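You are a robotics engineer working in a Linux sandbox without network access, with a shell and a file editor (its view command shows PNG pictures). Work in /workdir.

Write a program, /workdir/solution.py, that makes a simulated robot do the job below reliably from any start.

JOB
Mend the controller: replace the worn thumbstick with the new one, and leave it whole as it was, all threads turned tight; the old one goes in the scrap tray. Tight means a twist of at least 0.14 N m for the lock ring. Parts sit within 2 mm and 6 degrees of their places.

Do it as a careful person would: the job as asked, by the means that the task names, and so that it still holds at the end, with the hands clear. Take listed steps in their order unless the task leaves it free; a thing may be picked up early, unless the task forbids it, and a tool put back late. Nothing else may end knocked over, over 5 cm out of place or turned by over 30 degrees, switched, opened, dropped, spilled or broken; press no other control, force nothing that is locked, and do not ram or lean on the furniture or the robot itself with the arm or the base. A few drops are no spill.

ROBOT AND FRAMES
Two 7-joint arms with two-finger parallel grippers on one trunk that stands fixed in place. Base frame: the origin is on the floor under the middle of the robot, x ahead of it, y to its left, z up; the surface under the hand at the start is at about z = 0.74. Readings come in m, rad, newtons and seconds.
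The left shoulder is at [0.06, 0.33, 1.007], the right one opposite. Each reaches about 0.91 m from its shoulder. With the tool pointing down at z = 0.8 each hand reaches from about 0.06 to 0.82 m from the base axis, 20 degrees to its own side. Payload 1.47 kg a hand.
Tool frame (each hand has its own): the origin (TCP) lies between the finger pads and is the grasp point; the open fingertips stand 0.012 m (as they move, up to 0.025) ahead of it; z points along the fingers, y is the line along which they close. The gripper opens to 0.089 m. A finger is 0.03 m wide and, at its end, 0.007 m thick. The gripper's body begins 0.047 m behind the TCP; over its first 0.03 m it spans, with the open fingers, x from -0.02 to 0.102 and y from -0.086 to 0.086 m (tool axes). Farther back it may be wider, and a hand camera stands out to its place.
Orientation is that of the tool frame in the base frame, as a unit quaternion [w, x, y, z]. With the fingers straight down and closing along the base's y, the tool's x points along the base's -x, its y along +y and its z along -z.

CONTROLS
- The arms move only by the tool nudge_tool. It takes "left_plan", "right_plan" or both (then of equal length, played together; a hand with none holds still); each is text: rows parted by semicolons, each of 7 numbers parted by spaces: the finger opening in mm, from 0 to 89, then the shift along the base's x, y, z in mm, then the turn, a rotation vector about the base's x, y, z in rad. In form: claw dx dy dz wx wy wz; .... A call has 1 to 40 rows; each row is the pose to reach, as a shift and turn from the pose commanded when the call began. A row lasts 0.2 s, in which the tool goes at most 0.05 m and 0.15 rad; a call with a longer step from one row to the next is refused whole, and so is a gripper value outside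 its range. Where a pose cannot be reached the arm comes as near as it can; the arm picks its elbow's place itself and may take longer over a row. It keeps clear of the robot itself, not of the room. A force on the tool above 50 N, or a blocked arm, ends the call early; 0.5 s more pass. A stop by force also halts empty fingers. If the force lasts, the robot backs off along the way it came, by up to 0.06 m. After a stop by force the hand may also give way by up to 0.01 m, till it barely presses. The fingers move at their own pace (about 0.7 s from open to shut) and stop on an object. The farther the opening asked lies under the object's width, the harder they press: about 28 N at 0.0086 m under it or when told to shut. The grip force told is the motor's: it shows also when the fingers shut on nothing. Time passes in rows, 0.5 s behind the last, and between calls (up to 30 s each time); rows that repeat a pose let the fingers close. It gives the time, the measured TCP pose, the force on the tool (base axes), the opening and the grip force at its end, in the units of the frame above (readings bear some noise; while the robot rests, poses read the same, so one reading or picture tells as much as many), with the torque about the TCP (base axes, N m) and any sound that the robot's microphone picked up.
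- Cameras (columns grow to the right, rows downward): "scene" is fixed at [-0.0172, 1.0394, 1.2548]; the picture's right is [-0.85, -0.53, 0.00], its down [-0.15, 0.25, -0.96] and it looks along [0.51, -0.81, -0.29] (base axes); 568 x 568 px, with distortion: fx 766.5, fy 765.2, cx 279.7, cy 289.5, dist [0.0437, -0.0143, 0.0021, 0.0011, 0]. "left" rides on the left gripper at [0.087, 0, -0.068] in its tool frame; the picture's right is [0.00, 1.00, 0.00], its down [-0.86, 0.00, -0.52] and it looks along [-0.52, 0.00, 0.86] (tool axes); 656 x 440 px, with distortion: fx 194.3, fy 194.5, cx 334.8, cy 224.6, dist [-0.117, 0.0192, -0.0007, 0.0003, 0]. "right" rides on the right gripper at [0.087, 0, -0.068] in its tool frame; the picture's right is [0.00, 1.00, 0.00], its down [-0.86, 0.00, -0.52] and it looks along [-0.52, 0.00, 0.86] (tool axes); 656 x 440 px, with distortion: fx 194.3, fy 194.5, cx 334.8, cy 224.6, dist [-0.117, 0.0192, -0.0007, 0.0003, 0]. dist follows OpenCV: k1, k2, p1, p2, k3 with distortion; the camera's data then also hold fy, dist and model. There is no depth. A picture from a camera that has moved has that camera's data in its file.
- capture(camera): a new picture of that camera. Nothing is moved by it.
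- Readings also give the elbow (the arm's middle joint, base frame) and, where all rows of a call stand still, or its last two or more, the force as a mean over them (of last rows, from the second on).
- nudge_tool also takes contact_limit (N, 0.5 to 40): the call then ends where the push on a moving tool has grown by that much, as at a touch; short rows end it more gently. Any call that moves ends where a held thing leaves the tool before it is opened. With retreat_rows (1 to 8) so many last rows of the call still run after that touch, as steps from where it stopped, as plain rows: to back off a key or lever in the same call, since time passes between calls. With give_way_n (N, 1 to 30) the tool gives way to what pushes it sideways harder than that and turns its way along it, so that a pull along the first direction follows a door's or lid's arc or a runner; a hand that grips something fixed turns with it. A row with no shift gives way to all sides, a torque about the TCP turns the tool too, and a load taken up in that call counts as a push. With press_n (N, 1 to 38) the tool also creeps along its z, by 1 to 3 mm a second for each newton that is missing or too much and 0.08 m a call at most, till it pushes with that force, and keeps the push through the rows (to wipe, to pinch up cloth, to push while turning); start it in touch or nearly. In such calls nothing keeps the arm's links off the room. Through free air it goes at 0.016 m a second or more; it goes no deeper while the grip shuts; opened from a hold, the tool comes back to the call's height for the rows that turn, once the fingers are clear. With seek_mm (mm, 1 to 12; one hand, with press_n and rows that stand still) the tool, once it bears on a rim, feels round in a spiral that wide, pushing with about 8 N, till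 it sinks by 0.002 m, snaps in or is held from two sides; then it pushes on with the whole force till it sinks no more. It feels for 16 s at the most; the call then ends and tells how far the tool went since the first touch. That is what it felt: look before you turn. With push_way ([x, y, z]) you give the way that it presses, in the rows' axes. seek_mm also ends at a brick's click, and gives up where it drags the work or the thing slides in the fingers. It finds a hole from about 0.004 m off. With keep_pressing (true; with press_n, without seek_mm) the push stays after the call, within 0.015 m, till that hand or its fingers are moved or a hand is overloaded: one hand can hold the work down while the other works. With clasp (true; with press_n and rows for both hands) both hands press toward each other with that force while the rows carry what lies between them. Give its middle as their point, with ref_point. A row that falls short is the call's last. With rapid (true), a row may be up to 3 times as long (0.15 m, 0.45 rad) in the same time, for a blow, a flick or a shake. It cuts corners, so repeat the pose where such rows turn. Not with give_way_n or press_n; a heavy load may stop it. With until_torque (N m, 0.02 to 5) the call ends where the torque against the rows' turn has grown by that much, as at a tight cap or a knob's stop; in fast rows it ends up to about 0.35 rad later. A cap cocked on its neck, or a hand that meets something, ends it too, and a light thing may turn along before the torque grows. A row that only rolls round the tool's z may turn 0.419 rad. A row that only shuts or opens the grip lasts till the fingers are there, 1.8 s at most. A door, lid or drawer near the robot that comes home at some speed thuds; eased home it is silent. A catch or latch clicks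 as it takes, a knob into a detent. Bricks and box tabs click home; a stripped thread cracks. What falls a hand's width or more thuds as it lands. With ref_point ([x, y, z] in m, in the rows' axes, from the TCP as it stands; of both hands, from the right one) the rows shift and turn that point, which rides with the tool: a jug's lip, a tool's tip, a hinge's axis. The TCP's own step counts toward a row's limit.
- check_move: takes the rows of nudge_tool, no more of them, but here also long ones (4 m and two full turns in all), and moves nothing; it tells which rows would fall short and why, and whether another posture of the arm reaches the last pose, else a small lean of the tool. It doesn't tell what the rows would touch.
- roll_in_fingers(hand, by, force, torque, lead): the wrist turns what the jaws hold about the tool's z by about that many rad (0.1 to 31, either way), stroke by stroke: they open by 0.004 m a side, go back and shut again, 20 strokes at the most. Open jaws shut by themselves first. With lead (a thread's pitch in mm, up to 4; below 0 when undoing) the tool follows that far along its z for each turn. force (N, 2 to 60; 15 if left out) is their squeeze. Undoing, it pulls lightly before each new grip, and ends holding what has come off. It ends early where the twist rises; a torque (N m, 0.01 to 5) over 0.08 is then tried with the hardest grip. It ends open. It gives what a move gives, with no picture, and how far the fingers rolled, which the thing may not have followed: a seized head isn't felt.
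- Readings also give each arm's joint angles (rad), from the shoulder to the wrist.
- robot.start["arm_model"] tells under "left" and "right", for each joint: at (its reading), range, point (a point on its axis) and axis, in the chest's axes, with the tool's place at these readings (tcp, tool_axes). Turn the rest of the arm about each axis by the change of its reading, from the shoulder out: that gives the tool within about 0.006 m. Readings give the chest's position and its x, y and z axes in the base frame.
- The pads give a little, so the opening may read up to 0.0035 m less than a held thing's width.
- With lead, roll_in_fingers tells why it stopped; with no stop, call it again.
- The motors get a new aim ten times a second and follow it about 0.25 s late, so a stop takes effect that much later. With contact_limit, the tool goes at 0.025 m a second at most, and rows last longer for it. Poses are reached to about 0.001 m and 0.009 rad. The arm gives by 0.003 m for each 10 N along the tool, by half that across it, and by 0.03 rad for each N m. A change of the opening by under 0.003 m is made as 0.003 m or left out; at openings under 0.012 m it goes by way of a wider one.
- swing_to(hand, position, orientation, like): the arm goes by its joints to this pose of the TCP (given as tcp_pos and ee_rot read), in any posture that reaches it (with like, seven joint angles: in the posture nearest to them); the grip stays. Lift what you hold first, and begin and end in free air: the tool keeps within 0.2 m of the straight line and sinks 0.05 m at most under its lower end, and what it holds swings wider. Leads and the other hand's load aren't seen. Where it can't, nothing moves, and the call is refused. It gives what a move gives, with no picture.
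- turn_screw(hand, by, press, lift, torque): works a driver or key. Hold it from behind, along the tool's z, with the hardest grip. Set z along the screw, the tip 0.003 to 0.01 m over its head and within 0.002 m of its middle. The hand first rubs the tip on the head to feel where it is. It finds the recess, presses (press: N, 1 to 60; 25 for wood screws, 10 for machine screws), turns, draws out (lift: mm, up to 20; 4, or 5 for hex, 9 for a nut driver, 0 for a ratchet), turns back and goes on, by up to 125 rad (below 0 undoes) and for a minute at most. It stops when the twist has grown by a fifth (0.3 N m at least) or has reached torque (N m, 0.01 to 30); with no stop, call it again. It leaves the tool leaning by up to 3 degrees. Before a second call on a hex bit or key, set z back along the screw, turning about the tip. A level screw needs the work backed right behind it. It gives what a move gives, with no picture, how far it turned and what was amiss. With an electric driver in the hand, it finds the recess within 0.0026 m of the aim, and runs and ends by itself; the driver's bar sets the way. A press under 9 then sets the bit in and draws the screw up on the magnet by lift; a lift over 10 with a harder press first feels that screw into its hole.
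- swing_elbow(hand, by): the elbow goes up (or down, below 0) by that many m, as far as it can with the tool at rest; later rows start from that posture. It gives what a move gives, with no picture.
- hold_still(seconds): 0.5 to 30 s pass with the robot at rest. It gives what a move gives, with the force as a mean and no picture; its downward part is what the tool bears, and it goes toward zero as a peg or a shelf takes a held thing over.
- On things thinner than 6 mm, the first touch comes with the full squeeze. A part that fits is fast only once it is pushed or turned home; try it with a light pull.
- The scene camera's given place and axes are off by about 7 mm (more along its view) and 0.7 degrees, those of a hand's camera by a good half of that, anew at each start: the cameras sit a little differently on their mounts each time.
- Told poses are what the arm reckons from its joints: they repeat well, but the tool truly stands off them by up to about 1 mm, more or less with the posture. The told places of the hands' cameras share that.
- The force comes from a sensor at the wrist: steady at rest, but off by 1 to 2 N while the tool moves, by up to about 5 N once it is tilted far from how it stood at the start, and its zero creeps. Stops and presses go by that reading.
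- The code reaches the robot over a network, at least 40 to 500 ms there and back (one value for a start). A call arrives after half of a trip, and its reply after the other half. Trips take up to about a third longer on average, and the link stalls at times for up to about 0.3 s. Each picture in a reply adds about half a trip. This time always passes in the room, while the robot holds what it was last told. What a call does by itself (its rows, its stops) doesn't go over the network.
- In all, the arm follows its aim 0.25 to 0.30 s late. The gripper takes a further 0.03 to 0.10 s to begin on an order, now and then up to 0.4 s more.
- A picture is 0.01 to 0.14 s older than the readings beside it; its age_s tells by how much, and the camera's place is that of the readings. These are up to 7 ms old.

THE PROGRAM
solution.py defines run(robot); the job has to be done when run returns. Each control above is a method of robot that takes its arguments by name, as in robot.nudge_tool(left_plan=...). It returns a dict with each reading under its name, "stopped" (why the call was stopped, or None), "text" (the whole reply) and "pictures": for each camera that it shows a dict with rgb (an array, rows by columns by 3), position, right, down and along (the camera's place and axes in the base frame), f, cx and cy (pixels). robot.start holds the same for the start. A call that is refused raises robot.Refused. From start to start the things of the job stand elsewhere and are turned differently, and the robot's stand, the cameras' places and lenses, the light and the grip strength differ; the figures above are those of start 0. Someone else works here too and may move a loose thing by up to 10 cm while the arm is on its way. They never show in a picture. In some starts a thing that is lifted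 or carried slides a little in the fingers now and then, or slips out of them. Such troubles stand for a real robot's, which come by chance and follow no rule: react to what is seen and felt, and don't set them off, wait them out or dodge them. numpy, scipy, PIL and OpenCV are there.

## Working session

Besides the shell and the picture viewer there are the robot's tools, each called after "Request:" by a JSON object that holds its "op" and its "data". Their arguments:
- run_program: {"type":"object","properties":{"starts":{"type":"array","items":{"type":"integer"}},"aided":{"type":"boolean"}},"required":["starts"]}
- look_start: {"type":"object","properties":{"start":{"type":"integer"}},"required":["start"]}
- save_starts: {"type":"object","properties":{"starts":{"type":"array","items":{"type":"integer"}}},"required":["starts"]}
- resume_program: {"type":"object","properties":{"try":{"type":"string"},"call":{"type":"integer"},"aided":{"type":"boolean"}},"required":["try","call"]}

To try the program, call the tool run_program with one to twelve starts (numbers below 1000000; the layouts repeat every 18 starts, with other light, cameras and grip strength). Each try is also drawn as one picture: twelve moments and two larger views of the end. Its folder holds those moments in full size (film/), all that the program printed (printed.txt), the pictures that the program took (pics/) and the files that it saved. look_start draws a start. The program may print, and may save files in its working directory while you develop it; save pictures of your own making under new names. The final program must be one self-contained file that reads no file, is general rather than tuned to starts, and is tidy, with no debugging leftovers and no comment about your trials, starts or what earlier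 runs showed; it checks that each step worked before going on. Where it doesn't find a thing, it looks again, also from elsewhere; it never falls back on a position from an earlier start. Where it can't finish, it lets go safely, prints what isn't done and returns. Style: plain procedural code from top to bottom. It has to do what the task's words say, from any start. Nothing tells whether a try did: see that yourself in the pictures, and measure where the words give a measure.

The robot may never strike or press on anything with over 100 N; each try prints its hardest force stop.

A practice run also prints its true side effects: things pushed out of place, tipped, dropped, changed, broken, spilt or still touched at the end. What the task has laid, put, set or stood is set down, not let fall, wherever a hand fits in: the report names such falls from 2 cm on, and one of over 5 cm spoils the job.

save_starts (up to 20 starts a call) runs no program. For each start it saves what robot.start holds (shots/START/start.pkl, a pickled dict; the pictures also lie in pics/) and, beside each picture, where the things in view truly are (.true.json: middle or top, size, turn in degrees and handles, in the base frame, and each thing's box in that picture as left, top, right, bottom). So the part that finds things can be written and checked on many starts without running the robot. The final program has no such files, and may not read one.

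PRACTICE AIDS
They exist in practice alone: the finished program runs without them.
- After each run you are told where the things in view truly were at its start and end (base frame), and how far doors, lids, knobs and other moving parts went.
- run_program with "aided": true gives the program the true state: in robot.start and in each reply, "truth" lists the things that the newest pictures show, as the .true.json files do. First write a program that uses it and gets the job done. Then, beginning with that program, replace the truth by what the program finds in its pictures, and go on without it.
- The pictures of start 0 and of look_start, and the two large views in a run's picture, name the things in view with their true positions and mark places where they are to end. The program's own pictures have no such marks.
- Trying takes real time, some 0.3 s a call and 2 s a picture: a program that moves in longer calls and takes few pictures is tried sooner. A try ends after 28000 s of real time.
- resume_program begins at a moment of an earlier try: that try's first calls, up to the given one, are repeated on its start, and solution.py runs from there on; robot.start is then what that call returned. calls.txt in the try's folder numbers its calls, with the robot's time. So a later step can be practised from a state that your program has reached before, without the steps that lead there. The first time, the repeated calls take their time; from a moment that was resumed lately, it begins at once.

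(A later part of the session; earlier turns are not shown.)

```bash
cd /workdir; cat src/c_vision.py src/d_motion.py
```

```text
# ---------------------------------------------------------------- pictures

def tip_ahead(gap):
    """How far the fingertips stand ahead of the tool's origin at this opening."""
    return np.interp(gap / MM, [30, 42, 54, 68, 89], [25.2, 24, 22, 19, 12]) * MM


def hand_boxes(gap):
    """Fingers, finger links and the gripper's body, in the tool frame."""
    inner, tip = gap / 2 / MM, tip_ahead(gap) / MM
    side = np.array([[-15.5, 15.5, inner - 0.3, inner + 7.5, tip - 42, tip],
                     [-12, 12, inner, inner + 11.5, tip - 45, tip - 14],
                     [-14, 14, inner + 2, inner + 26, -50, tip - 40]])
    other_side = side[:, [0, 1, 3, 2, 4, 5]] * [1, 1, -1, -1, 1, 1]
    return MM * np.vstack([side, other_side, [-25, 36, -86, 86, -200, -47]])


def make_view(picture, tool, gap, correction):
    camera = frame(picture['position'])
    camera[:3, :3] = Rotation.from_matrix(np.stack([picture[k] for k in ('right', 'down', 'along')], 1)).as_matrix()
    image = cv2.GaussianBlur(picture['rgb'].astype(np.float32), (0, 0), 0.7)
    return {'lens': picture, 'camera': camera @ correction, 'tool': tool, 'gap': gap, 'image': image}


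def pixels(view, points):
    lens = view['lens']
    seen = apply(np.linalg.inv(view['camera']), points)
    depth = np.maximum(seen[..., 2], 0.01)
    x, y = seen[..., 0] / depth, seen[..., 1] / depth
    k1, k2, p1, p2, k3 = lens['dist']
    r2 = x * x + y * y
    swell = 1 + r2 * (k1 + r2 * (k2 + r2 * k3))
    return np.stack([lens['f'] * (x * swell + 2 * p1 * x * y + p2 * (r2 + 2 * x * x)) + lens['cx'],
                     lens['fy'] * (y * swell + 2 * p2 * x * y + p1 * (r2 + 2 * y * y)) + lens['cy']], -1)


def sample(image, spots):
    """The image's values at a two-dimensional array of pixel positions."""
    return cv2.remap(image, spots.astype(np.float32), None, cv2.INTER_LINEAR)


def behind_boxes(eye, points, boxes):
    ray = (eye - points)[:, None] + 1e-9
    first, second = (boxes[:, 0::2] - points[:, None]) / ray, (boxes[:, 1::2] - points[:, None]) / ray
    entry, leave = np.minimum(first, second).max(2), np.maximum(first, second).min(2)
    return (np.minimum(leave, 1) > np.maximum(entry, 0)).any(1)


def in_sight(view, points):
    """Which points lie in the picture and are not covered by the hand."""
    spots = pixels(view, points)
    height, width = view['image'].shape[:2]
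    to_tool = np.linalg.inv(view['tool'])
    covered = behind_boxes(apply(to_tool, view['camera'][:3, 3]), apply(to_tool, points), hand_boxes(view['gap']))
    return ~covered & (spots > 6).all(1) & (spots < [width - 7, height - 7]).all(1)


def visible_edges(view, model, pose):
    edges = model['edges']
    eye = apply(np.linalg.inv(pose), view['camera'][:3, 3])
    rays = eye - edges[:, :3]
    edges = edges[(rays * edges[:, 6:9]).sum(1) * (rays * edges[:, 9:]).sum(1) <= 1e-12]
    points = edges[:, :3]
    rays = (eye - points) / np.linalg.norm(eye - points, axis=1, keepdims=True)
    hidden = ~in_sight(view, apply(pose, points)) | behind_boxes(eye, points, model['boxes'])
    way = points[:, None] + rays[:, None] * np.geomspace(0.001, 0.12, 45)[:, None]
    for x, y, inner, outer, bottom, top in model['tubes']:
        radius = np.hypot(way[..., 0] - x, way[..., 1] - y)
        hidden |= ((radius >= inner) & (radius < outer) & (way[..., 2] > bottom) & (way[..., 2] < top)).any(1)
    return edges[~hidden]


def outline(view, edges, pose):
    """Where edge points fall in the picture, and the direction across the edge there."""
    spots = pixels(view, apply(pose, edges[:, :3]))
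    along = pixels(view, apply(pose, edges[:, :3] + 1e-4 * edges[:, 3:6])) - spots
    along /= np.linalg.norm(along, axis=1, keepdims=True) + 1e-12
    return spots, along[:, ::-1] * [1, -1]


def relative_step(first, second):
    """The difference between two colours, with hue stressed, in units of a just clear edge."""
    step = first - second
    step = step + 0.73 * (step - step.mean(-1, keepdims=True))
    return step / (0.12 * ((first + second).mean(-1, keepdims=True) / 2 + 25))


def nearest_edges(view, spots, across, reach):
    """For each spot, how many pixels across it the picture has an edge, and how clear that is."""
    offsets = np.arange(-reach - 0.5, reach + 0.51, 0.25)
    way, half = spots[:, None] + offsets[:, None] * across[:, None], 0.7 * across[:, None]
    first, second = sample(view['image'], way + half), sample(view['image'], way - half)
    clear = (relative_step(first, second) ** 2).sum(-1)
    steep = cv2.GaussianBlur(np.sqrt(clear) * ((first + second).mean(-1) + 50), (7, 1), 1.2)
    peak = (steep >= np.roll(steep, 1, 1)) & (steep > np.roll(steep, -1, 1))
    peak[:, [0, -1]] = False
    row = np.arange(len(spots))
    best = np.maximum(np.argmax(peak * steep * np.exp(-0.5 * (offsets / reach) ** 2), 1), 1)
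    before, top, after = (steep[row, best + k] for k in (-1, 0, 1))
    between = 0.125 * (before - after) / np.minimum(before - 2 * top + after, -1e-6)
    found, clear = peak[row, best], clear[row, best]
    return offsets[best] + found * between, found * clear / (1 + clear)


def fit(views, model, pose, slack, camera_slack=(0,) * 6, reaches=(3, 2, 1.5, 1.2, 1.2)):
    """Pulls a model onto the edges in the views.

    The slacks say how far the pose and the camera may be off (shifts, then turns; 0 holds one).
    Returns the pose, the share of its outline that the pictures bear out, and the camera's correction.
    """
    spread = np.array([*slack, *camera_slack], float)
    free = np.flatnonzero(spread)
    change = np.zeros(12)

    def changed(by):
        return nudged(pose, by[:3], by[3:6]), frame(by[6:9], by[9:])

    def misses(by):
        guess, correction = changed(by)
        return np.concatenate([((pixels(dict(view, camera=view['camera'] @ correction), apply(guess, points)) - marks)
                                * across).sum(1) for view, points, marks, across, _ in matches])

    for reach in reaches:
        guess, correction = changed(change)
        matches = []
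        for view in views:
            corrected = dict(view, camera=view['camera'] @ correction)
            edges = visible_edges(corrected, model, guess)
            if len(edges) >= 10:
                spots, across = outline(corrected, edges, guess)
                offsets, clear = nearest_edges(view, spots, across, reach)
                matches.append((view, edges[:, :3], spots + offsets[:, None] * across, across, clear))
        if not matches:
            return pose, 0.0, np.eye(4)
        clear = np.concatenate([match[4] for match in matches])
        miss = misses(change)
        slopes = np.stack([(misses(change + 1e-5 * np.eye(12)[k]) - miss) / 1e-5 for k in free], 1)
        for _ in range(4):
            weight = clear / (1 + (miss / (0.25 * reach)) ** 2)
            step = np.linalg.solve(slopes.T @ (weight[:, None] * slopes) + np.diag(spread[free] ** -2),
                                   slopes.T @ (weight * miss) + change[free] / spread[free] ** 2)
            change[free] -= step
            miss = miss - slopes @ step
    guess, correction = changed(change)
    return guess, float(np.mean(clear * np.exp(-(miss / 0.7) ** 2))), correction


def edge_field(view):
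    """For each pixel, how clear its edge is and, as a doubled angle, which way it runs."""
    if 'field' not in view:
        image = view['image']
        sideways, down = (0.7 * relative_step(np.roll(image, -1, axis), np.roll(image, 1, axis)) for axis in (1, 0))
        xx, yy, xy = (sideways ** 2).sum(-1), (down ** 2).sum(-1), (sideways * down).sum(-1)
        view['field'] = np.dstack([xx - yy, 2 * xy]) / (2 + xx + yy)[..., None]
    return view['field']


def best_shift(view, model, pose, shifts):
    """The score and pose of the shift under which the model's outline best follows the picture's edges."""
    edges = visible_edges(view, model, pose)
    if len(edges) < 20:
        return 0.0, pose
    x, y = outline(view, edges, pose)[1].T
    field = sample(edge_field(view), pixels(view, apply(pose, edges[:, :3]) + shifts[:, None]))
    scores = (field[..., 0] * (x * x - y * y) + field[..., 1] * 2 * x * y).sum(1) / (len(edges) + 10)
    return scores.max(), nudged(pose, shifts[np.argmax(scores)])


def square(half, step):
    """Level shifts on a square grid."""
    ticks = np.arange(-half, half + step / 2, step)
    return np.stack(np.meshgrid(ticks, ticks, [0]), -1).reshape(-1, 3)


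# ---------------------------------------------------------------- the arm

SHOULDER = np.array([0.06, 0.33, 1.007])
RIGHT_ARM_RAISED = [0.15, 0.05, 0, 1.45, 0, 1.64, -2.6]
state = {}


def act(control, **arguments):
    reply = getattr(state['robot'], control)(**arguments)
    if 'left_tcp_pos' in reply:
        state['reading'] = reply
    return reply


def tool():
    w, x, y, z = state['reading']['left_ee_rot']
    return frame(state['reading']['left_tcp_pos'], Rotation.from_quat([x, y, z, w]).as_rotvec())


def finger_gap():
    return state['reading']['left_finger_gap']


def look():
    picture = act('capture', camera='left')['pictures']['left']
    return make_view(picture, tool(), finger_gap(), state['camera_correction'])


def hand_pose(position, yaw, tilt=0.0):
    """Fingers down with the camera on the side of this heading, then tilted to point that way."""
    return frame(position, (0, 0, yaw)) @ frame(turn=(0, -tilt, 0)) @ np.diag([1.0, -1, -1, 1])


def bearing(position):
    return np.arctan2(position[1] - SHOULDER[1], position[0] - SHOULDER[0])


def reachable(pose):
    """Whether the wrist, which lies behind and beside the tool, is within the arm's length."""
    back = apply(pose, (0, 0, -0.247)) - SHOULDER
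    along = back @ pose[:3, 2]
    across = np.linalg.norm(back - along * pose[:3, 2])
    return 0.2 < np.hypot(along, across - 0.076) < 0.638 and abs(wrapped(heading(pose) - bearing(pose[:3, 3]))) < 2.2


def move(goal, step=0.04, **options):
    """Moves the tool in a straight line; tells whether something stopped it."""
    shift, turn = difference(tool(), goal)
    count = min(int(max(np.linalg.norm(shift) / step, np.linalg.norm(turn) / 0.14)) + 1, 40)
    rows = [[state['opening'] / MM, *shift / MM * k / count, *turn * k / count] for k in range(1, count + 1)]
    reply = act('nudge_tool', left_plan='; '.join(' '.join(f'{n:.4f}' for n in row) for row in rows), **options)
    if state['held'] and finger_gap() < state['opening'] + 3 * MM:
        print(f"The {state['held']} slipped out of the fingers.")
        state['places'][state['held']] = tool() @ state['in_hand']
        state['held'] = None
    return bool(reply['stopped'])


def settle(goal):
    """Works off what is left of the way to a pose; tells whether the tool is there."""
    for _ in range(4):
        shift, turn = difference(tool(), goal)
        if np.linalg.norm(shift) < 0.3 * MM and np.linalg.norm(turn) < 0.006:
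            break
        move(goal, contact_limit=8)
    return np.linalg.norm(difference(tool(), goal)[0]) < 1.5 * MM


def lower(goal, force=4):
    """Goes slowly to a pose; tells whether it touched something on the way."""
    return move(goal, step=2 * MM, contact_limit=force)


def set_fingers(opening):
    state['opening'] = float(np.clip(opening, 0, 0.089))
    act('nudge_tool', left_plan=f"{state['opening'] / MM:.1f} 0 0 0 0 0 0")


def raised(pose, by):
    return nudged(pose, (0, 0, by))


def above_everything(pose):
    """The pose lifted until the fingers and what they hold would pass over the controller."""
    hanging = max(np.linalg.norm(state['in_hand'][:3, 3]) if state['held'] else 0, 0.03)
    return raised(pose, max(state['table'] + CONTROLLER_TOP + 0.008 + hanging - pose[2, 3], 0))


def rise():
    goal = above_everything(tool())
    if goal[2, 3] > tool()[2, 3] + 2 * MM:
        move(goal, step=0.007)


def travel(goal):
    """Goes up, across and down to a pose, turning the wrist the way that its range allows."""
    rise()
    here = tool()
    wound = state['reading']['left_joint angles'][6]
    wound += wrapped(heading(here) - bearing(here[:3, 3]) - wound)
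    turn = wrapped(heading(goal) - bearing(goal[:3, 3])) - wound
    if abs(turn) > 2:
        move(nudged(here, turn=(0, 0, turn / 2)))
    high = above_everything(goal)
    move(high)
    if high[2, 3] > goal[2, 3] + MM:
        move(goal, step=0.01, contact_limit=6)


def look_down(position, height=0.115):
    """A picture from straight above a place, with the hand leaning out of the light."""
    yaw = bearing(position)
    for back, tilt in (0.06, 0.3), (0.06, 0.5), (0.1, 0.6), (0.15, 0.7):
        goal = hand_pose((position[0] - back * np.cos(yaw), position[1] - back * np.sin(yaw), state['table'] + height),
                         yaw, tilt)
        if reachable(goal):
            break
    travel(goal)
    return look()


def raise_right_arm():
    """Takes the right arm up and out of the left one's way."""
    model = state['reading']['arm_model']['right']
    pose = frame(state['reading']['chest position'])
    for at, point, axis, angle in zip(model['at'], model['point'], model['axis'], RIGHT_ARM_RAISED):
        pose = pose @ frame(point, np.multiply(axis, angle - at)) @ frame(np.negative(point))
    x, y, z, w = Rotation.from_matrix(pose[:3, :3] @ np.transpose(model['tool_axes'])).as_quat()
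    act('swing_to', hand='right', position=apply(pose, model['tcp']).tolist(), orientation=[w, x, y, z],
        like=RIGHT_ARM_RAISED)
```

```bash
cd /workdir; cat src/e_table.py
```

```text
# ---------------------------------------------------------------- what stands on the table

CELL = 2.5 * MM
GRID = np.stack(np.meshgrid(np.arange(0.15, 1.05, CELL), np.arange(-0.5, 0.7, CELL), [0], indexing='ij'), -1)[:, :, 0]
STATIONS = [(0.56, 0.3), (0.6, 0.08), (0.6, -0.1), (0.42, 0.1), (0.68, 0.22), (0.5, -0.2), (0.5, 0.48)]
RED, GREEN, BLUE = range(3)


def tint(colours, channel):
    """How far one colour channel stands out from the other two."""
    level = colours.mean(-1)
    return 1.5 * (colours[..., channel] - level) / (level + 15)


def cells(points):
    """The rows and columns of the table's grid under these points."""
    index = np.round((points[..., :2] - GRID[0, 0, :2]) / CELL).astype(int)
    return tuple(np.moveaxis(np.clip(index, 0, np.subtract(GRID.shape[:2], 1)), -1, 0))


def from_above(view, values, height):
    """Per-pixel values laid out on the table's grid at this height; nan where it is not seen."""
    points = GRID + [0, 0, state['table'] + height]
    seen = in_sight(view, points.reshape(-1, 3)).reshape(GRID.shape[:2])
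    return np.where(seen, sample(values.astype(np.float32), pixels(view, points)), np.nan)


def disc(radius):
    return cv2.getStructuringElement(cv2.MORPH_ELLIPSE, (2 * round(radius / CELL) + 1,) * 2)


def patches(mask, least_area):
    """The grid points of each large enough patch of a mask, with narrow breaks bridged; largest first."""
    count, labels = cv2.connectedComponents(cv2.morphologyEx(mask.astype(np.uint8), cv2.MORPH_CLOSE, disc(0.012)))
    found = [GRID[labels == label] for label in range(1, count)]
    return sorted((points for points in found if len(points) * CELL ** 2 > least_area), key=len, reverse=True)


def solids(without=None):
    """The corner points of each solid piece of the things whose places are known."""
    ring = rim(1, 0, count=12)[:, :3]
    things = [(CONTROLLER, state['controller']), (TRAY, state['tray'])]
    things += [(PARTS[name]['shape'], pose) for name, pose in state['places'].items()
               if name not in (without, state['held'])]
    for model, pose in things:
        for box in model['boxes']:
            yield apply(pose, np.stack(np.meshgrid(*box.reshape(3, 2)), -1).reshape(-1, 3))
        for x, y, _, radius, *levels in model['tubes']:
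            yield apply(pose, np.vstack([ring * radius + [x, y, z] for z in levels]))


def filled(size, corners):
    mask = np.zeros(size, np.uint8)
    cv2.fillConvexPoly(mask, cv2.convexHull(np.round(corners).astype(np.int32)), 1)
    return mask


def heights(without=None):
    """How high things stand over each cell of the table's grid."""
    result = state['surroundings'].copy()
    for corners in solids(without):
        footprint = filled(result.shape, np.stack(cells(corners)[::-1], 1))
        result = np.maximum(result, footprint * np.float32(corners[:, 2].max() - state['table']))
    return result


def map_surroundings(views):
    """Takes all that is neither bare table nor a known thing as a steep slope, such as the leaflet is."""
    greenest = np.fmax.reduce([from_above(view, cv2.blur(tint(view['image'], GREEN), (3, 3)), 0) for view in views])
    known = cv2.dilate((heights() > 0).astype(np.uint8), disc(0.015)) > 0
    unknown = cv2.morphologyEx((~(greenest > 0.07) & ~known).astype(np.uint8), cv2.MORPH_OPEN, disc(0.02))
    state['surroundings'] = np.minimum(2 * CELL * cv2.distanceTransform(unknown, cv2.DIST_L2, 5), 0.3)


def find_controller(views):
    """The blue patch that looks like the controller, at one place, in two views at least."""
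    sightings = []
    for view in views:
        for points in patches(from_above(view, tint(view['image'], BLUE), 6 * MM) > 0.22, 0.002)[:4]:
            middle = (points.min(0) + points.max(0)) / 2 + [0, 0, state['table']]
            long_axis = np.linalg.svd(points - points.mean(0), full_matrices=False)[2][0]
            yaws = np.arctan2(long_axis[1], long_axis[0]) + np.add.outer([0, np.pi], np.arange(-0.24, 0.25, 0.06)).ravel()
            _, pose = max((best_shift(view, CONTROLLER, frame(middle, (0, 0, yaw)) @ frame((0.037, 0, 0)),
                                      square(0.021, 0.0015)) for yaw in yaws), key=lambda scored: scored[0])
            pose, quality, _ = fit([view], CONTROLLER, pose, (0.01, 0.01, 0, 0, 0, 0.05))
            if quality > 0.4:
                sightings.append((quality, pose))
    for _, pose in sorted(sightings, key=lambda scored: -scored[0]):
        if sum(np.linalg.norm(pose[:3, 3] - other[:3, 3]) < 0.02 for _, other in sightings) >= 2:
            return pose
    return None


def find_tray(view):
    """The pose of the red patch that has the tray's size, if the view shows it whole."""
    for points in patches(from_above(view, tint(view['image'], RED), 0.024) > 0.45, 0.004):
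        (x, y), sides, degrees = cv2.minAreaRect((points[:, :2] / MM).astype(np.float32))
        if 100 < max(sides) < 130 and 76 < min(sides) < 105:
            return frame((x * MM, y * MM, state['table']), (0, 0, np.radians(degrees + 90 * (sides[0] < sides[1]))))
    return None


def unexplained(view, name):
    """A map of the sharp edges in a view that belong to none of the other known things."""
    edges = np.linalg.norm(edge_field(view), axis=2)
    for corners in solids(name):
        edges[cv2.dilate(filled(edges.shape, pixels(view, corners)), np.ones((7, 7))) > 0] = 0
    edges = np.nan_to_num(from_above(view, cv2.blur(np.maximum(edges - 0.3, 0), (3, 3)), 8 * MM))
    return edges * (cv2.dilate(state['surroundings'], disc(0.008)) == 0)


def attitudes(name):
    """The ways in which a part may rest on a level surface, with its middle over the origin."""
    sides = PARTS[name]['sides']
    return [frame(turn=(0, 0, yaw)) for yaw in (np.arange(0, 2 * np.pi / sides - 0.1, np.pi / 12) if sides else [0])]


def fit_resting(views, name, pose):
    """Fits a part that rests on something level: it may only shift and turn on that."""
    part = PARTS[name]
    return fit(views, part['shape'], pose, (0.01, 0.01, 0, 0, 0, 0.1 * bool(part['sides'])))[:2]


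def spot_part(view, name):
    """The pose of a loose part in a view, or None."""
    model = PARTS[name]['shape']
    radius = np.linalg.norm(model['edges'][:, :2], axis=1).max()
    clutter = cv2.GaussianBlur(unexplained(view, name).astype(np.float32), (0, 0), 0.8 * radius / CELL)
    peaks = (clutter == cv2.dilate(clutter, disc(0.015))) & (clutter > 0.003)
    best_pose, best_quality = None, 0.4
    for middle in GRID[peaks][np.argsort(-clutter[peaks])[:5]] + [0, 0, state['table']]:
        scored = [best_shift(view, model, frame(middle) @ attitude, square(0.018, 0.0012)) for attitude in attitudes(name)]
        for _, pose in sorted(scored, key=lambda item: -item[0])[:2]:
            pose, quality = fit_resting([view], name, pose)
            if quality > best_quality:
                best_pose, best_quality = pose, quality
    return best_pose


def locate(name):
    """Finds a loose part, looking first where it was last known; returns a close view of it."""
    last = [state['places'][name][:2, 3]] if name in state['places'] else []
    for position, height in [(place, 0.115) for place in last] + [(place, 0.2) for place in last + STATIONS]:
        view = look_down(position, height)
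        pose = spot_part(view, name)
        if pose is not None and (height > 0.15 or np.linalg.norm(pose[:2, 3] - position) > 0.03):
            view = look_down(pose[:2, 3])
            pose = spot_part(view, name)
        if pose is not None:
            state['places'][name] = pose
            return view
    raise RuntimeError(f'the {name} was not found')


def free_spot(name, taken=()):
    """A bare place near the controller, well within reach, with room for the hand around it."""
    room = CELL * cv2.distanceTransform((heights(name) == 0).astype(np.uint8), cv2.DIST_L2, 5)
    for spot in taken:
        room = np.minimum(room, np.linalg.norm((GRID - spot)[..., :2], axis=2))
    reach = np.linalg.norm((GRID - SHOULDER)[..., :2], axis=2)
    way = np.linalg.norm((GRID - state['controller'][:3, 3])[..., :2], axis=2)
    cost = way + 10 * np.maximum(0.085 - room, 0) + 10 * np.maximum(np.abs(reach - 0.5) - 0.1, 0) + (way < 0.14)
    return GRID.reshape(-1, 3)[np.argmin(cost)] + [0, 0, state['table']]


def spot_is_bare(view, name, spot):
    if state['held']:
        view = dict(view, field=edge_field(view) * (1 - cv2.dilate(filled(view['image'].shape[:2], pixels(
            view, apply(view['tool'] @ state['in_hand'], PARTS[name]['shape']['edges'][:, :3]))), np.ones((15, 15))))[..., None])
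    near = np.linalg.norm((GRID - spot)[..., :2], axis=2) < 0.04
    return unexplained(view, name)[near].mean() < 0.006


# ---------------------------------------------------------------- getting to know the place

def survey():
    """Finds the controller and the tray roughly; returns the views that were taken."""
    views = []
    for station in STATIONS:
        views.append(look_down(station, 0.22))
        if len(views) >= 3:
            controller = find_controller(views)
            trays = [tray for tray in map(find_tray, views) if tray is not None]
            if controller is not None and trays:
                state['controller'], state['tray'] = controller, trays[-1]
                return views
    raise RuntimeError('the controller or the scrap tray was not found')


def feel_table(spot):
    """Touches a bare place lightly with the fingertips, to learn the table's height."""
    set_fingers(0.02)
    start = hand_pose(spot + [0, 0, tip_ahead(0.02) + 0.02], heading(state['controller']))
    travel(start)
    if not lower(raised(start, -0.04), 3):
        raise RuntimeError('the table was not felt')
    state['table'] = state['controller'][2, 3] = state['tray'][2, 3] = tool()[2, 3] - tip_ahead(0.02)


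def calibrate():
    """Looks at the controller from several sides, and works out both its pose and how the camera really sits."""
    rough = state['controller']
    rise()
    set_fingers(0.089)
    views, sightings = [], []
    for yaw, back, height in [(0, 60, 190), (1.6, 0, 120), (0, 0, 120), (0, 70, 120),
                              (-1.6, 70, 120), (-1.6, 0, 110), (-1.4, 30, 140)]:
        travel(rough @ frame(turn=(0, 0, yaw)) @ hand_pose((-back * MM, 0, height * MM), 0))
        view = look()
        _, pose = best_shift(view, CONTROLLER, rough, square(0.02, MM))
        pose, quality, _ = fit([view], CONTROLLER, pose, (0.01, 0.01, 0.01, 0, 0, 0.05))
        if quality > 0.35:
            views.append(view)
            sightings.append(pixels(view, apply(pose, CONTROLLER['edges'][::20, :3])))
    if len(views) < 5:
        return False

    def misses(by):
        points = apply(nudged(rough, (by[0], by[1], 0), (0, 0, by[2])), CONTROLLER['edges'][::20, :3])
        return np.ravel([pixels(dict(view, camera=view['camera'] @ frame(by[3:6], by[6:])), points) - seen
                         for view, seen in zip(views, sightings)])

    by = least_squares(misses, np.zeros(9), loss='soft_l1', x_scale=MM).x
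    first = frame(by[3:6], by[6:])
    pose, quality, second = fit([dict(view, camera=view['camera'] @ first) for view in views], CONTROLLER,
                                nudged(rough, (by[0], by[1], 0), (0, 0, by[2])), (0.01, 0.01, 0, 0, 0, 0.02),
                                camera_slack=(0.01,) * 3 + (0.02,) * 3, reaches=(2, 1.5, 1.2, 1.2))
    state['controller'] = pose
    state['camera_correction'] = state['camera_correction'] @ first @ second
    return quality > 0.45
```

```bash
cd /workdir; cat src/f_job.py; cat src/z_dev.py
```

```text
# ---------------------------------------------------------------- handling the parts

def seat_of(name):
    return state['controller'] @ frame(np.multiply(PARTS[name]['seat'], MM))


def grasp_pose(pose, grip, yaw, tilt=0.0):
    """The tool's pose for one of a part's grips, with the fingertips kept off what the part rests on."""
    width, height, forward = np.multiply(grip, MM)
    grasp = hand_pose(apply(pose, (0, 0, height)), yaw, tilt) @ frame((forward, 0, 4 * MM - tip_ahead(width)))
    lowest = apply(grasp, [(x, 0, tip_ahead(width)) for x in (-0.015, 0.015)])[:, 2].min()
    return raised(grasp, max(pose[2, 3] + MM - lowest, 0))


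def hand_points(opening):
    """Points over the leading faces of the open hand and its camera."""
    boxes = np.vstack([hand_boxes(opening), MM * np.array([20, 105, -22, 22, -110, -47])])
    boxes[[0, 3], 5] = tip_ahead(opening - 0.012)
    return np.vstack([np.stack(np.meshgrid(np.linspace(x0, x1, int((x1 - x0) / 0.005) + 2),
                                           np.linspace(y0, y1, int((y1 - y0) / 0.005) + 2),
                                           [max(z0, z1 - 0.04), z1]), -1).reshape(-1, 3)
                      for x0, x1, y0, y1, z0, z1 in boxes])


def plan_grasp(name):
    """The reachable grasp that keeps clear of other things and, if it can be, also fits into the controller."""
    part, pose = PARTS[name], state['places'][name]
    obstacles = cv2.dilate(heights(name), disc(0.005))
    wanted = heading(pose) if part['sides'] == 1 else heading(state['controller'])
    options = []
    for number, grip in enumerate(part['grips']):
        points = hand_points((grip[0] + 12) * MM)
        square_grip = part['sides'] == 4 and number == 0
        for yaw in heading(pose) + np.arange(4) * np.pi / 2 if square_grip else wanted + np.arange(24) * np.pi / 12:
            for tilt in [0] if square_grip else [0, 0.2, 0.4, 0.6, 0.8]:
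                grasp = grasp_pose(pose, grip, yaw, tilt)
                if reachable(grasp) and reachable(raised(grasp, 0.08)):
                    spots = apply(grasp, points)
                    below = obstacles[cells(spots)]
                    room = np.min((spots[:, 2] - state['table'] - below)[below > 0], initial=1)
                    turn = abs(wrapped(yaw - wanted))
                    direct = number == 0 and tilt == 0 and (part['sides'] != 1 or turn < 1.7)
                    cost = (not direct) + tilt + 0.1 * turn + 200 * max(0.006 - room, 0) + 5 * (room < 0)
                    options.append((cost, grasp, grip, direct))
    if not options:
        raise RuntimeError(f'the {name} is out of reach')
    return min(options, key=lambda option: option[0])[1:]


def turned_to(name, pose, yaw):
    """The look-alike of an upright part's pose whose heading is nearest to this one."""
    sides, turn = PARTS[name]['sides'], wrapped(yaw - heading(pose))
    return nudged(pose, turn=(0, 0, turn - wrapped(turn, 2 * np.pi / sides) if sides else turn))


def shut_on(name, pose, width):
    """Shuts the fingers on a part at this pose; tells whether they hold something of its width."""
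    set_fingers(width - 0.012)
    if abs(finger_gap() - width) > 1.5 * MM:
        set_fingers(width + 0.012)
        return False
    state['held'] = name
    state['in_hand'] = np.linalg.inv(tool()) @ turned_to(name, pose, heading(tool()))
    state['in_hand'][1, 3] = 0
    return True


def let_go():
    name = state['held']
    if name:
        state['places'][name] = tool() @ state['in_hand']
        state['held'] = None
        set_fingers(finger_gap() + 0.012)


def still_there(view, name):
    pose, quality = fit_resting([view], name, state['places'][name])
    return quality > 0.3 and np.linalg.norm(pose[:3, 3] - state['places'][name][:3, 3]) < 1.5 * MM


def pick_up(name):
    """Picks a loose part up; tells whether it is held the way that it goes into the controller."""
    for _ in range(8):
        far_view = locate(name)
        grasp, grip, direct = plan_grasp(name)
        hover = raised(grasp, (PARTS[name]['height'] - grip[1] + 14) * MM)
        set_fingers((grip[0] + 12) * MM)
        travel(hover)
        if not settle(hover):
            continue
        near_view = look()
        if not still_there(near_view, name):
            continue
        pose, _ = fit_resting([far_view, near_view], name, state['places'][name])
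        grasp = nudged(grasp, difference(state['places'][name], pose)[0])
        state['places'][name] = pose
        if not lower(grasp) and settle(grasp) and still_there(look(), name) and shut_on(name, pose, grip[0] * MM):
            rise()
            if state['held']:
                return direct
    raise RuntimeError(f'the {name} could not be picked up')


def check_hold(view):
    """Measures how the held part lies in the fingers; tells whether that is about as it was picked."""
    part, picked = PARTS[state['held']], state['in_hand']
    view = dict(view, camera=np.linalg.inv(view['tool']) @ view['camera'], tool=np.eye(4))
    spin = bool(part['sides'])
    pose, quality, _ = fit([view], part['shape'], picked, (MM, 0.3 * MM, MM, 0.005, 0.02, 0.03 * spin))
    middle = frame((0, 0, part['grips'][0][1] * MM))
    shifts = square(0.008, 0.0005)[:, [0, 2, 1]]
    _, slid = max((best_shift(view, part['shape'], nudged(picked @ middle, turn=(0, pitch, 0)) @ np.linalg.inv(middle),
                              shifts) for pitch in np.arange(-0.6, 0.61, 0.1)), key=lambda scored: scored[0])
    slid, slid_quality, _ = fit([view], part['shape'], slid, (3 * MM, 0.3 * MM, 3 * MM, 0.05, 0.1, 0.1 * spin))
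    if slid_quality > max(quality + 0.12, 0.4):
        pose, quality = slid, slid_quality
    if quality > 0.4:
        state['in_hand'] = pose
    shift, turn = difference(picked, pose)
    return quality > 0.4 and np.linalg.norm(shift) < 3 * MM and np.linalg.norm(turn) < 0.08


def holding_at(spot, yaw, tilt):
    """The tool's pose that brings the held part's lowest point down to a spot."""
    pose = hand_pose((0, 0, 0), yaw, tilt)
    points = apply(pose @ state['in_hand'], PARTS[state['held']]['shape']['edges'][:, :3])
    return nudged(pose, spot - [*points[:, :2].mean(0), points[:, 2].min()])


def level_tilt():
    """The tilt of the hand at which the held part stands upright."""
    return np.arctan2(state['in_hand'][0, 2], -state['in_hand'][2, 2])


def touch_down(goal):
    """Lowers the held part till it rests; tells whether it did so at about the expected height."""
    travel(raised(goal, 0.012))
    return state['held'] and lower(raised(goal, -0.012), 3) and state['held'] and tool()[2, 3] < goal[2, 3] + 0.006


def set_aside():
    """Stands the held part on a bare place of the table."""
    name, yaw, taken = state['held'], heading(state['controller']), []
    while state['held'] and len(taken) < 6:
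        spot = free_spot(name, taken)
        taken.append(spot)
        travel(raised(holding_at(spot, yaw, level_tilt()), 0.085))
        if state['held']:
            view = look()
            check_hold(view)
            if spot_is_bare(view, name, spot) and touch_down(holding_at(spot, yaw, level_tilt())):
                let_go()
    rise()
    if state['held']:
        raise RuntimeError(f'no free place was found for the {name}')


def sits_at(name, pose):
    """Whether a picture shows the part within a millimetre or two of this pose in the controller."""
    part = PARTS[name]
    travel(state['controller'] @ hand_pose((0.004, 0, 0.115), 0))
    found, quality, _ = fit([look()], part['shape'], pose,
                            (0.3 * MM, 0.3 * MM, 5 * MM, 0.02, 0.02, 0.03 * bool(part['sides'])))
    shift, turn = difference(pose, found)
    return quality > 0.28 and np.linalg.norm(shift) < 1.8 * MM and np.linalg.norm(turn) < 0.06


def reach_into_controller(name, pose):
    """Puts the open fingers round a part that sits in the controller."""
    grip = PARTS[name]['grips'][0]
    grasp = grasp_pose(pose, grip, heading(state['controller']))
    hover = raised(grasp, state['table'] + CONTROLLER_TOP + 0.028 - grasp[2, 3])
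    rise()
    set_fingers((grip[0] + 12) * MM)
    travel(hover)
    settle(hover)
    return not lower(grasp) and settle(grasp)


def take_out(name):
    """Lifts a part that sits loosely in its seat out of the controller."""
    for _ in range(3):
        if reach_into_controller(name, seat_of(name)) and shut_on(name, seat_of(name), PARTS[name]['grips'][0][0] * MM):
            rise()
            if state['held'] or not sits_at(name, seat_of(name)):
                return
    raise RuntimeError(f'the {name} could not be taken out')


def insert():
    """Brings the held part down into its seat and lets go; tells whether it went in."""
    name = state['held']
    part, seat = PARTS[name], seat_of(name)
    travel(above_everything(seat @ np.linalg.inv(state['in_hand'])))
    if not state['held'] or not check_hold(look()):
        return False
    goal = hand_pose((0, 0, 0), heading(seat @ np.linalg.inv(state['in_hand'])))
    goal = nudged(goal, seat[:3, 3] - apply(goal, state['in_hand'][:3, 3]))
    entry = raised(goal, part['entry'] * MM)
    settle(above_everything(goal))
    if not lower(entry):
        settle(entry)
    if state['held']:
        lower(raised(goal, -2 * MM), 5)
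    if state['held'] and tool()[2, 3] > goal[2, 3] + 1.5 * MM:
        move(tool(), press_n=8, seek_mm=3)
    if state['held'] and tool()[2, 3] > goal[2, 3] + 3 * MM:
        rise()
        return False
    let_go()
    return sits_at(name, seat)


def put_in(name):
    """Puts a loose part into its seat in the controller."""
    for _ in range(7):
        if pick_up(name) and insert():
            del state['places'][name]
            return
        if state['held']:
            set_aside()
    raise RuntimeError(f'the {name} could not be seated')


def scrap(name):
    """Lays a part in the scrap tray."""
    for _ in range(6):
        if not state['held']:
            pick_up(name)
        spot = state['tray'][:3, 3] + [0, 0, TRAY_FLOOR]
        yaw = bearing(spot)
        spot -= [0.008 * np.cos(yaw), 0.008 * np.sin(yaw), 0]
        goals = [holding_at(spot, yaw, tilt) for tilt in np.arange(0, 0.9, 0.05)]
        goal = next((goal for goal in goals if reachable(goal)), goals[-1])
        travel(raised(goal, 0.085))
        if not tray_still_there():
            continue
        if touch_down(goal):
            let_go()
            move(tool() @ frame((0, 0, -0.04)), step=0.01)
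            del state['places'][name]
            return
    raise RuntimeError(f'the {name} could not be laid in the tray')


def tray_still_there():
    """Looks for the tray, from here and then from elsewhere, and notes where it stands now."""
    last = state['tray']
    tray = find_tray(look())
    for station in [last[:2, 3]] + STATIONS:
        if tray is None:
            tray = find_tray(look_down(station, 0.2))
    if tray is None:
        raise RuntimeError('the scrap tray was not found')
    state['tray'] = tray
    return np.linalg.norm(tray[:3, 3] - last[:3, 3]) < 0.01


def unscrew_ring():
    name = 'lock ring'
    if reach_into_controller(name, raised(seat_of(name), -THREAD_LENGTH)):
        for _ in range(3):
            reply = act('roll_in_fingers', hand='left', by=-18, lead=-THREAD_PITCH_MM, force=20)
            if 'come off' in (reply['stopped'] or ''):
                width = PARTS[name]['grips'][0][0] * MM
                if shut_on(name, tool() @ frame((0, 0, tip_ahead(width) + 2 * MM), (np.pi, 0, 0)), width):
                    rise()
                    return
    raise RuntimeError('the lock ring did not come off')


def ring_twist():
    """Grips the ring and tries it further by a little; returns the twist that it withstood."""
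    width = PARTS['lock ring']['grips'][0][0] * MM
    set_fingers(width - 0.012)
    twist, zero = 0, state['reading']['left_ft_torque'][2]
    for _ in range(25):
        move(nudged(tool(), turn=(0, 0, -0.012)))
        twist = max(twist, state['reading']['left_ft_torque'][2] - zero)
        if twist > 0.2:
            break
    set_fingers(width + 0.012)
    return twist


def tighten_ring():
    name = 'lock ring'
    if reach_into_controller(name, seat_of(name)):
        for _ in range(3):
            reply = act('roll_in_fingers', hand='left', by=18, lead=THREAD_PITCH_MM, force=20, torque=TIGHTENING_TORQUE)
            state['opening'] = finger_gap()
            if reply['stopped']:
                twist = ring_twist()
                if twist > 0.18 and sits_at(name, raised(seat_of(name), -THREAD_LENGTH)):
                    print(f'The lock ring is tight: it withstood {twist:.2f} N m.')
                    return
                break
    raise RuntimeError('the lock ring could not be turned tight')


# ---------------------------------------------------------------- the job

def get_bearings():
    raise_right_arm()
    views = survey()
    map_surroundings(views)
    if not calibrate():
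        raise RuntimeError('the controller could not be measured')
    for view in views:
        pose = spot_part(dict(view, camera=view['camera'] @ state['camera_correction']), 'new thumbstick')
        if pose is not None:
            state['places']['new thumbstick'] = pose
    locate('new thumbstick')


def run(robot):
    state.update(robot=robot, reading=robot.start, opening=0.089, held=None, in_hand=np.eye(4), places={},
                 table=0.74, camera_correction=np.eye(4), surroundings=np.zeros(GRID.shape[:2], np.float32))
    try:
        raise_right_arm()
        views = survey()
        map_surroundings(views)
        for view in views:
            pose = spot_part(view, 'new thumbstick')
            if pose is not None:
                state['places']['new thumbstick'] = pose
        locate('new thumbstick')
        feel_table(free_spot(None))
        if not calibrate():
            raise RuntimeError('the controller could not be measured')

        unscrew_ring()
        set_aside()
        for name in 'face plate', 'dust collar':
            take_out(name)
            set_aside()
        take_out('worn thumbstick')
        scrap('worn thumbstick')
        for name in 'new thumbstick', 'dust collar', 'face plate', 'lock ring':
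            put_in(name)
        tighten_ring()
        print('The controller is mended.')
    except (RuntimeError, robot.Refused) as problem:
        print(f'Not done: {problem}.')
        if state['held']:
            set_aside()
    rise()
    move(raised(tool(), 0.1))


# ================= practice-only logging =================
import builtins as _b, pickle as _pk, time as _time, traceback as _tb
_LOG = open('log.txt', 'w'); _D = {'n': 0, 'depth': 0, 'last': {}, 'rel': None, 'relname': None, 'views': [], 'notes': []}
np.set_printoptions(precision=2, suppress=True, linewidth=200)
def _log(*a): _b.print('  ' * _D['depth'] + ' '.join(map(str, a)), file=_LOG, flush=True)
def print(*a): _log('PRINT', *a); _b.print('#%d' % _D['n'], *a)
def _fmt(x):
    if isinstance(x, np.ndarray) and x.shape == (4, 4): return '<%s yaw %.1f up %.1f>' % (np.round(x[:3, 3] * 1000, 1), np.degrees(heading(x)), np.degrees(np.arccos(np.clip(x[2, 2], -1, 1))))
    if isinstance(x, dict): return 'view#%s' % x.get('n') if 'image' in x else '{}'
    if isinstance(x, (list, tuple)): return '(' + ', '.join(map(_fmt, x)) + ')'
    if isinstance(x, float): return '%.4g' % x
    if isinstance(x, np.ndarray): return str(np.round(x * 1000, 1)) if x.size < 7 else 'arr'
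    return str(x)
def _watch(r):
    for t in r.get('truth') or []:
        if 'centre' not in t: continue
        n = t['name']; o = _D['last'].get(n); _D['last'][n] = t
        if n == state.get('held'):
            rel = apply(np.linalg.inv(tool()), t['centre']) * 1000
            if _D['relname'] == n and np.linalg.norm(rel - _D['rel']) > 2.5: _log('!!SLIDE #%d' % _D['n'], n, _D['rel'], rel, t['centre'], t['yaw'], t['tilt'], finger_gap())
            _D['rel'], _D['relname'] = rel, n
        elif o and np.linalg.norm(np.subtract(o['centre'], t['centre'])) > 0.008 and _D['relname'] != n: _log('!!MOVED #%d' % _D['n'], n, o['centre'], o['yaw'], '->', t['centre'], t['yaw'], t['tilt'], 'tcp', state['reading']['left_tcp_pos'])
    if not state.get('held') and _D['relname']:
        t = _D['last'][_D['relname']]; _log('released', t['name'], t['centre'], t['yaw'], t['tilt']); _D['relname'] = None
_act = act
def act(control, **kw):
    r = _act(control, **kw); _D['n'] += 1
    if control != 'capture':
        extra = [k for k in r if k.startswith(('left hand', 'left joints', 'fingers', 'sound', 'seek', 'stroke'))] 
        _log('#%d t=%.1f %s' % (_D['n'], r['clock'], control[:5]), _fmt(tool()), 'F', r['left_wrist_force'], 'Tz', r['left_ft_torque'][2], 'gap', r['left_finger_gap'], r['left_grasp_force'], 'q7', r['left_joint angles'][6], (r['stopped'] or '')[:90].replace('(left hand): the force on the tool changed by as much as was asked; the', 'touch'), [(k, r[k]) for k in extra] or '', {k: v for k, v in kw.items() if k != 'left_plan'} if control == 'nudge_tool' and len(kw) > 1 else '')
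        if 'seek_mm' in kw or 'until_torque' in kw: _log([l for l in r['text'].split('\n') if not l.startswith(('left_', 'right_', 'chest', 'clock'))])
    _watch(r)
    return r
_look = look
def look():
    v = _look(); v['n'] = _D['n']
    _D['views'].append({'n': _D['n'], 'lens': {k: x for k, x in v['lens'].items() if k != 'rgb'}, 'camera': v['camera'], 'tool': v['tool'], 'gap': v['gap'], 'truth': dict(_D['last']),
        'state': _pk.loads(_pk.dumps({k: x for k, x in state.items() if k not in ('robot', 'reading', 'surroundings')}))})
    return v
def _wrap(name, truth=False):
    f = globals()[name]
    def g(*a, **k):
        _log('>', name, _fmt(a)); _D['depth'] += 1; t = _time.time()
        try: r = f(*a, **k)
        finally: _D['depth'] -= 1
        T = _D['last'].get(next((x for x in a if isinstance(x, str)), state.get('held')))
        _log('<', name, _fmt(r), '%.1fs' % (_time.time() - t), 'T %s %s %s' % (T['centre'], T['yaw'], T['tilt']) if T else '', _fmt(state['in_hand']) if name in ('check_hold', 'shut_on') else '')
        return r
    globals()[name] = g
for _n in _WRAP.split():
    if _n in globals(): _wrap(_n)
_fit = fit
def fit(views, model, pose, *a, **k):
    r = _fit(views, model, pose, *a, **k); d, w = difference(pose, r[0])
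    _log('fit', _fmt(views), _fmt(r[0]), 'q=%.2f' % r[1], d * 1000, np.degrees(w), _fmt(r[2]) if 'camera_slack' in k else '')
    return r
_run = run
def run(robot):
    try: _run(robot)
    except Exception: _log(_tb.format_exc()); _b.print(_tb.format_exc())
    _pk.dump({'views': _D['views'], 'surroundings': state['surroundings']}, open('views.pkl', 'wb'))
    for t in _D['last'].values(): _log('END', t['name'], t['centre'], t['yaw'], t['tilt'])
    _LOG.close()
```

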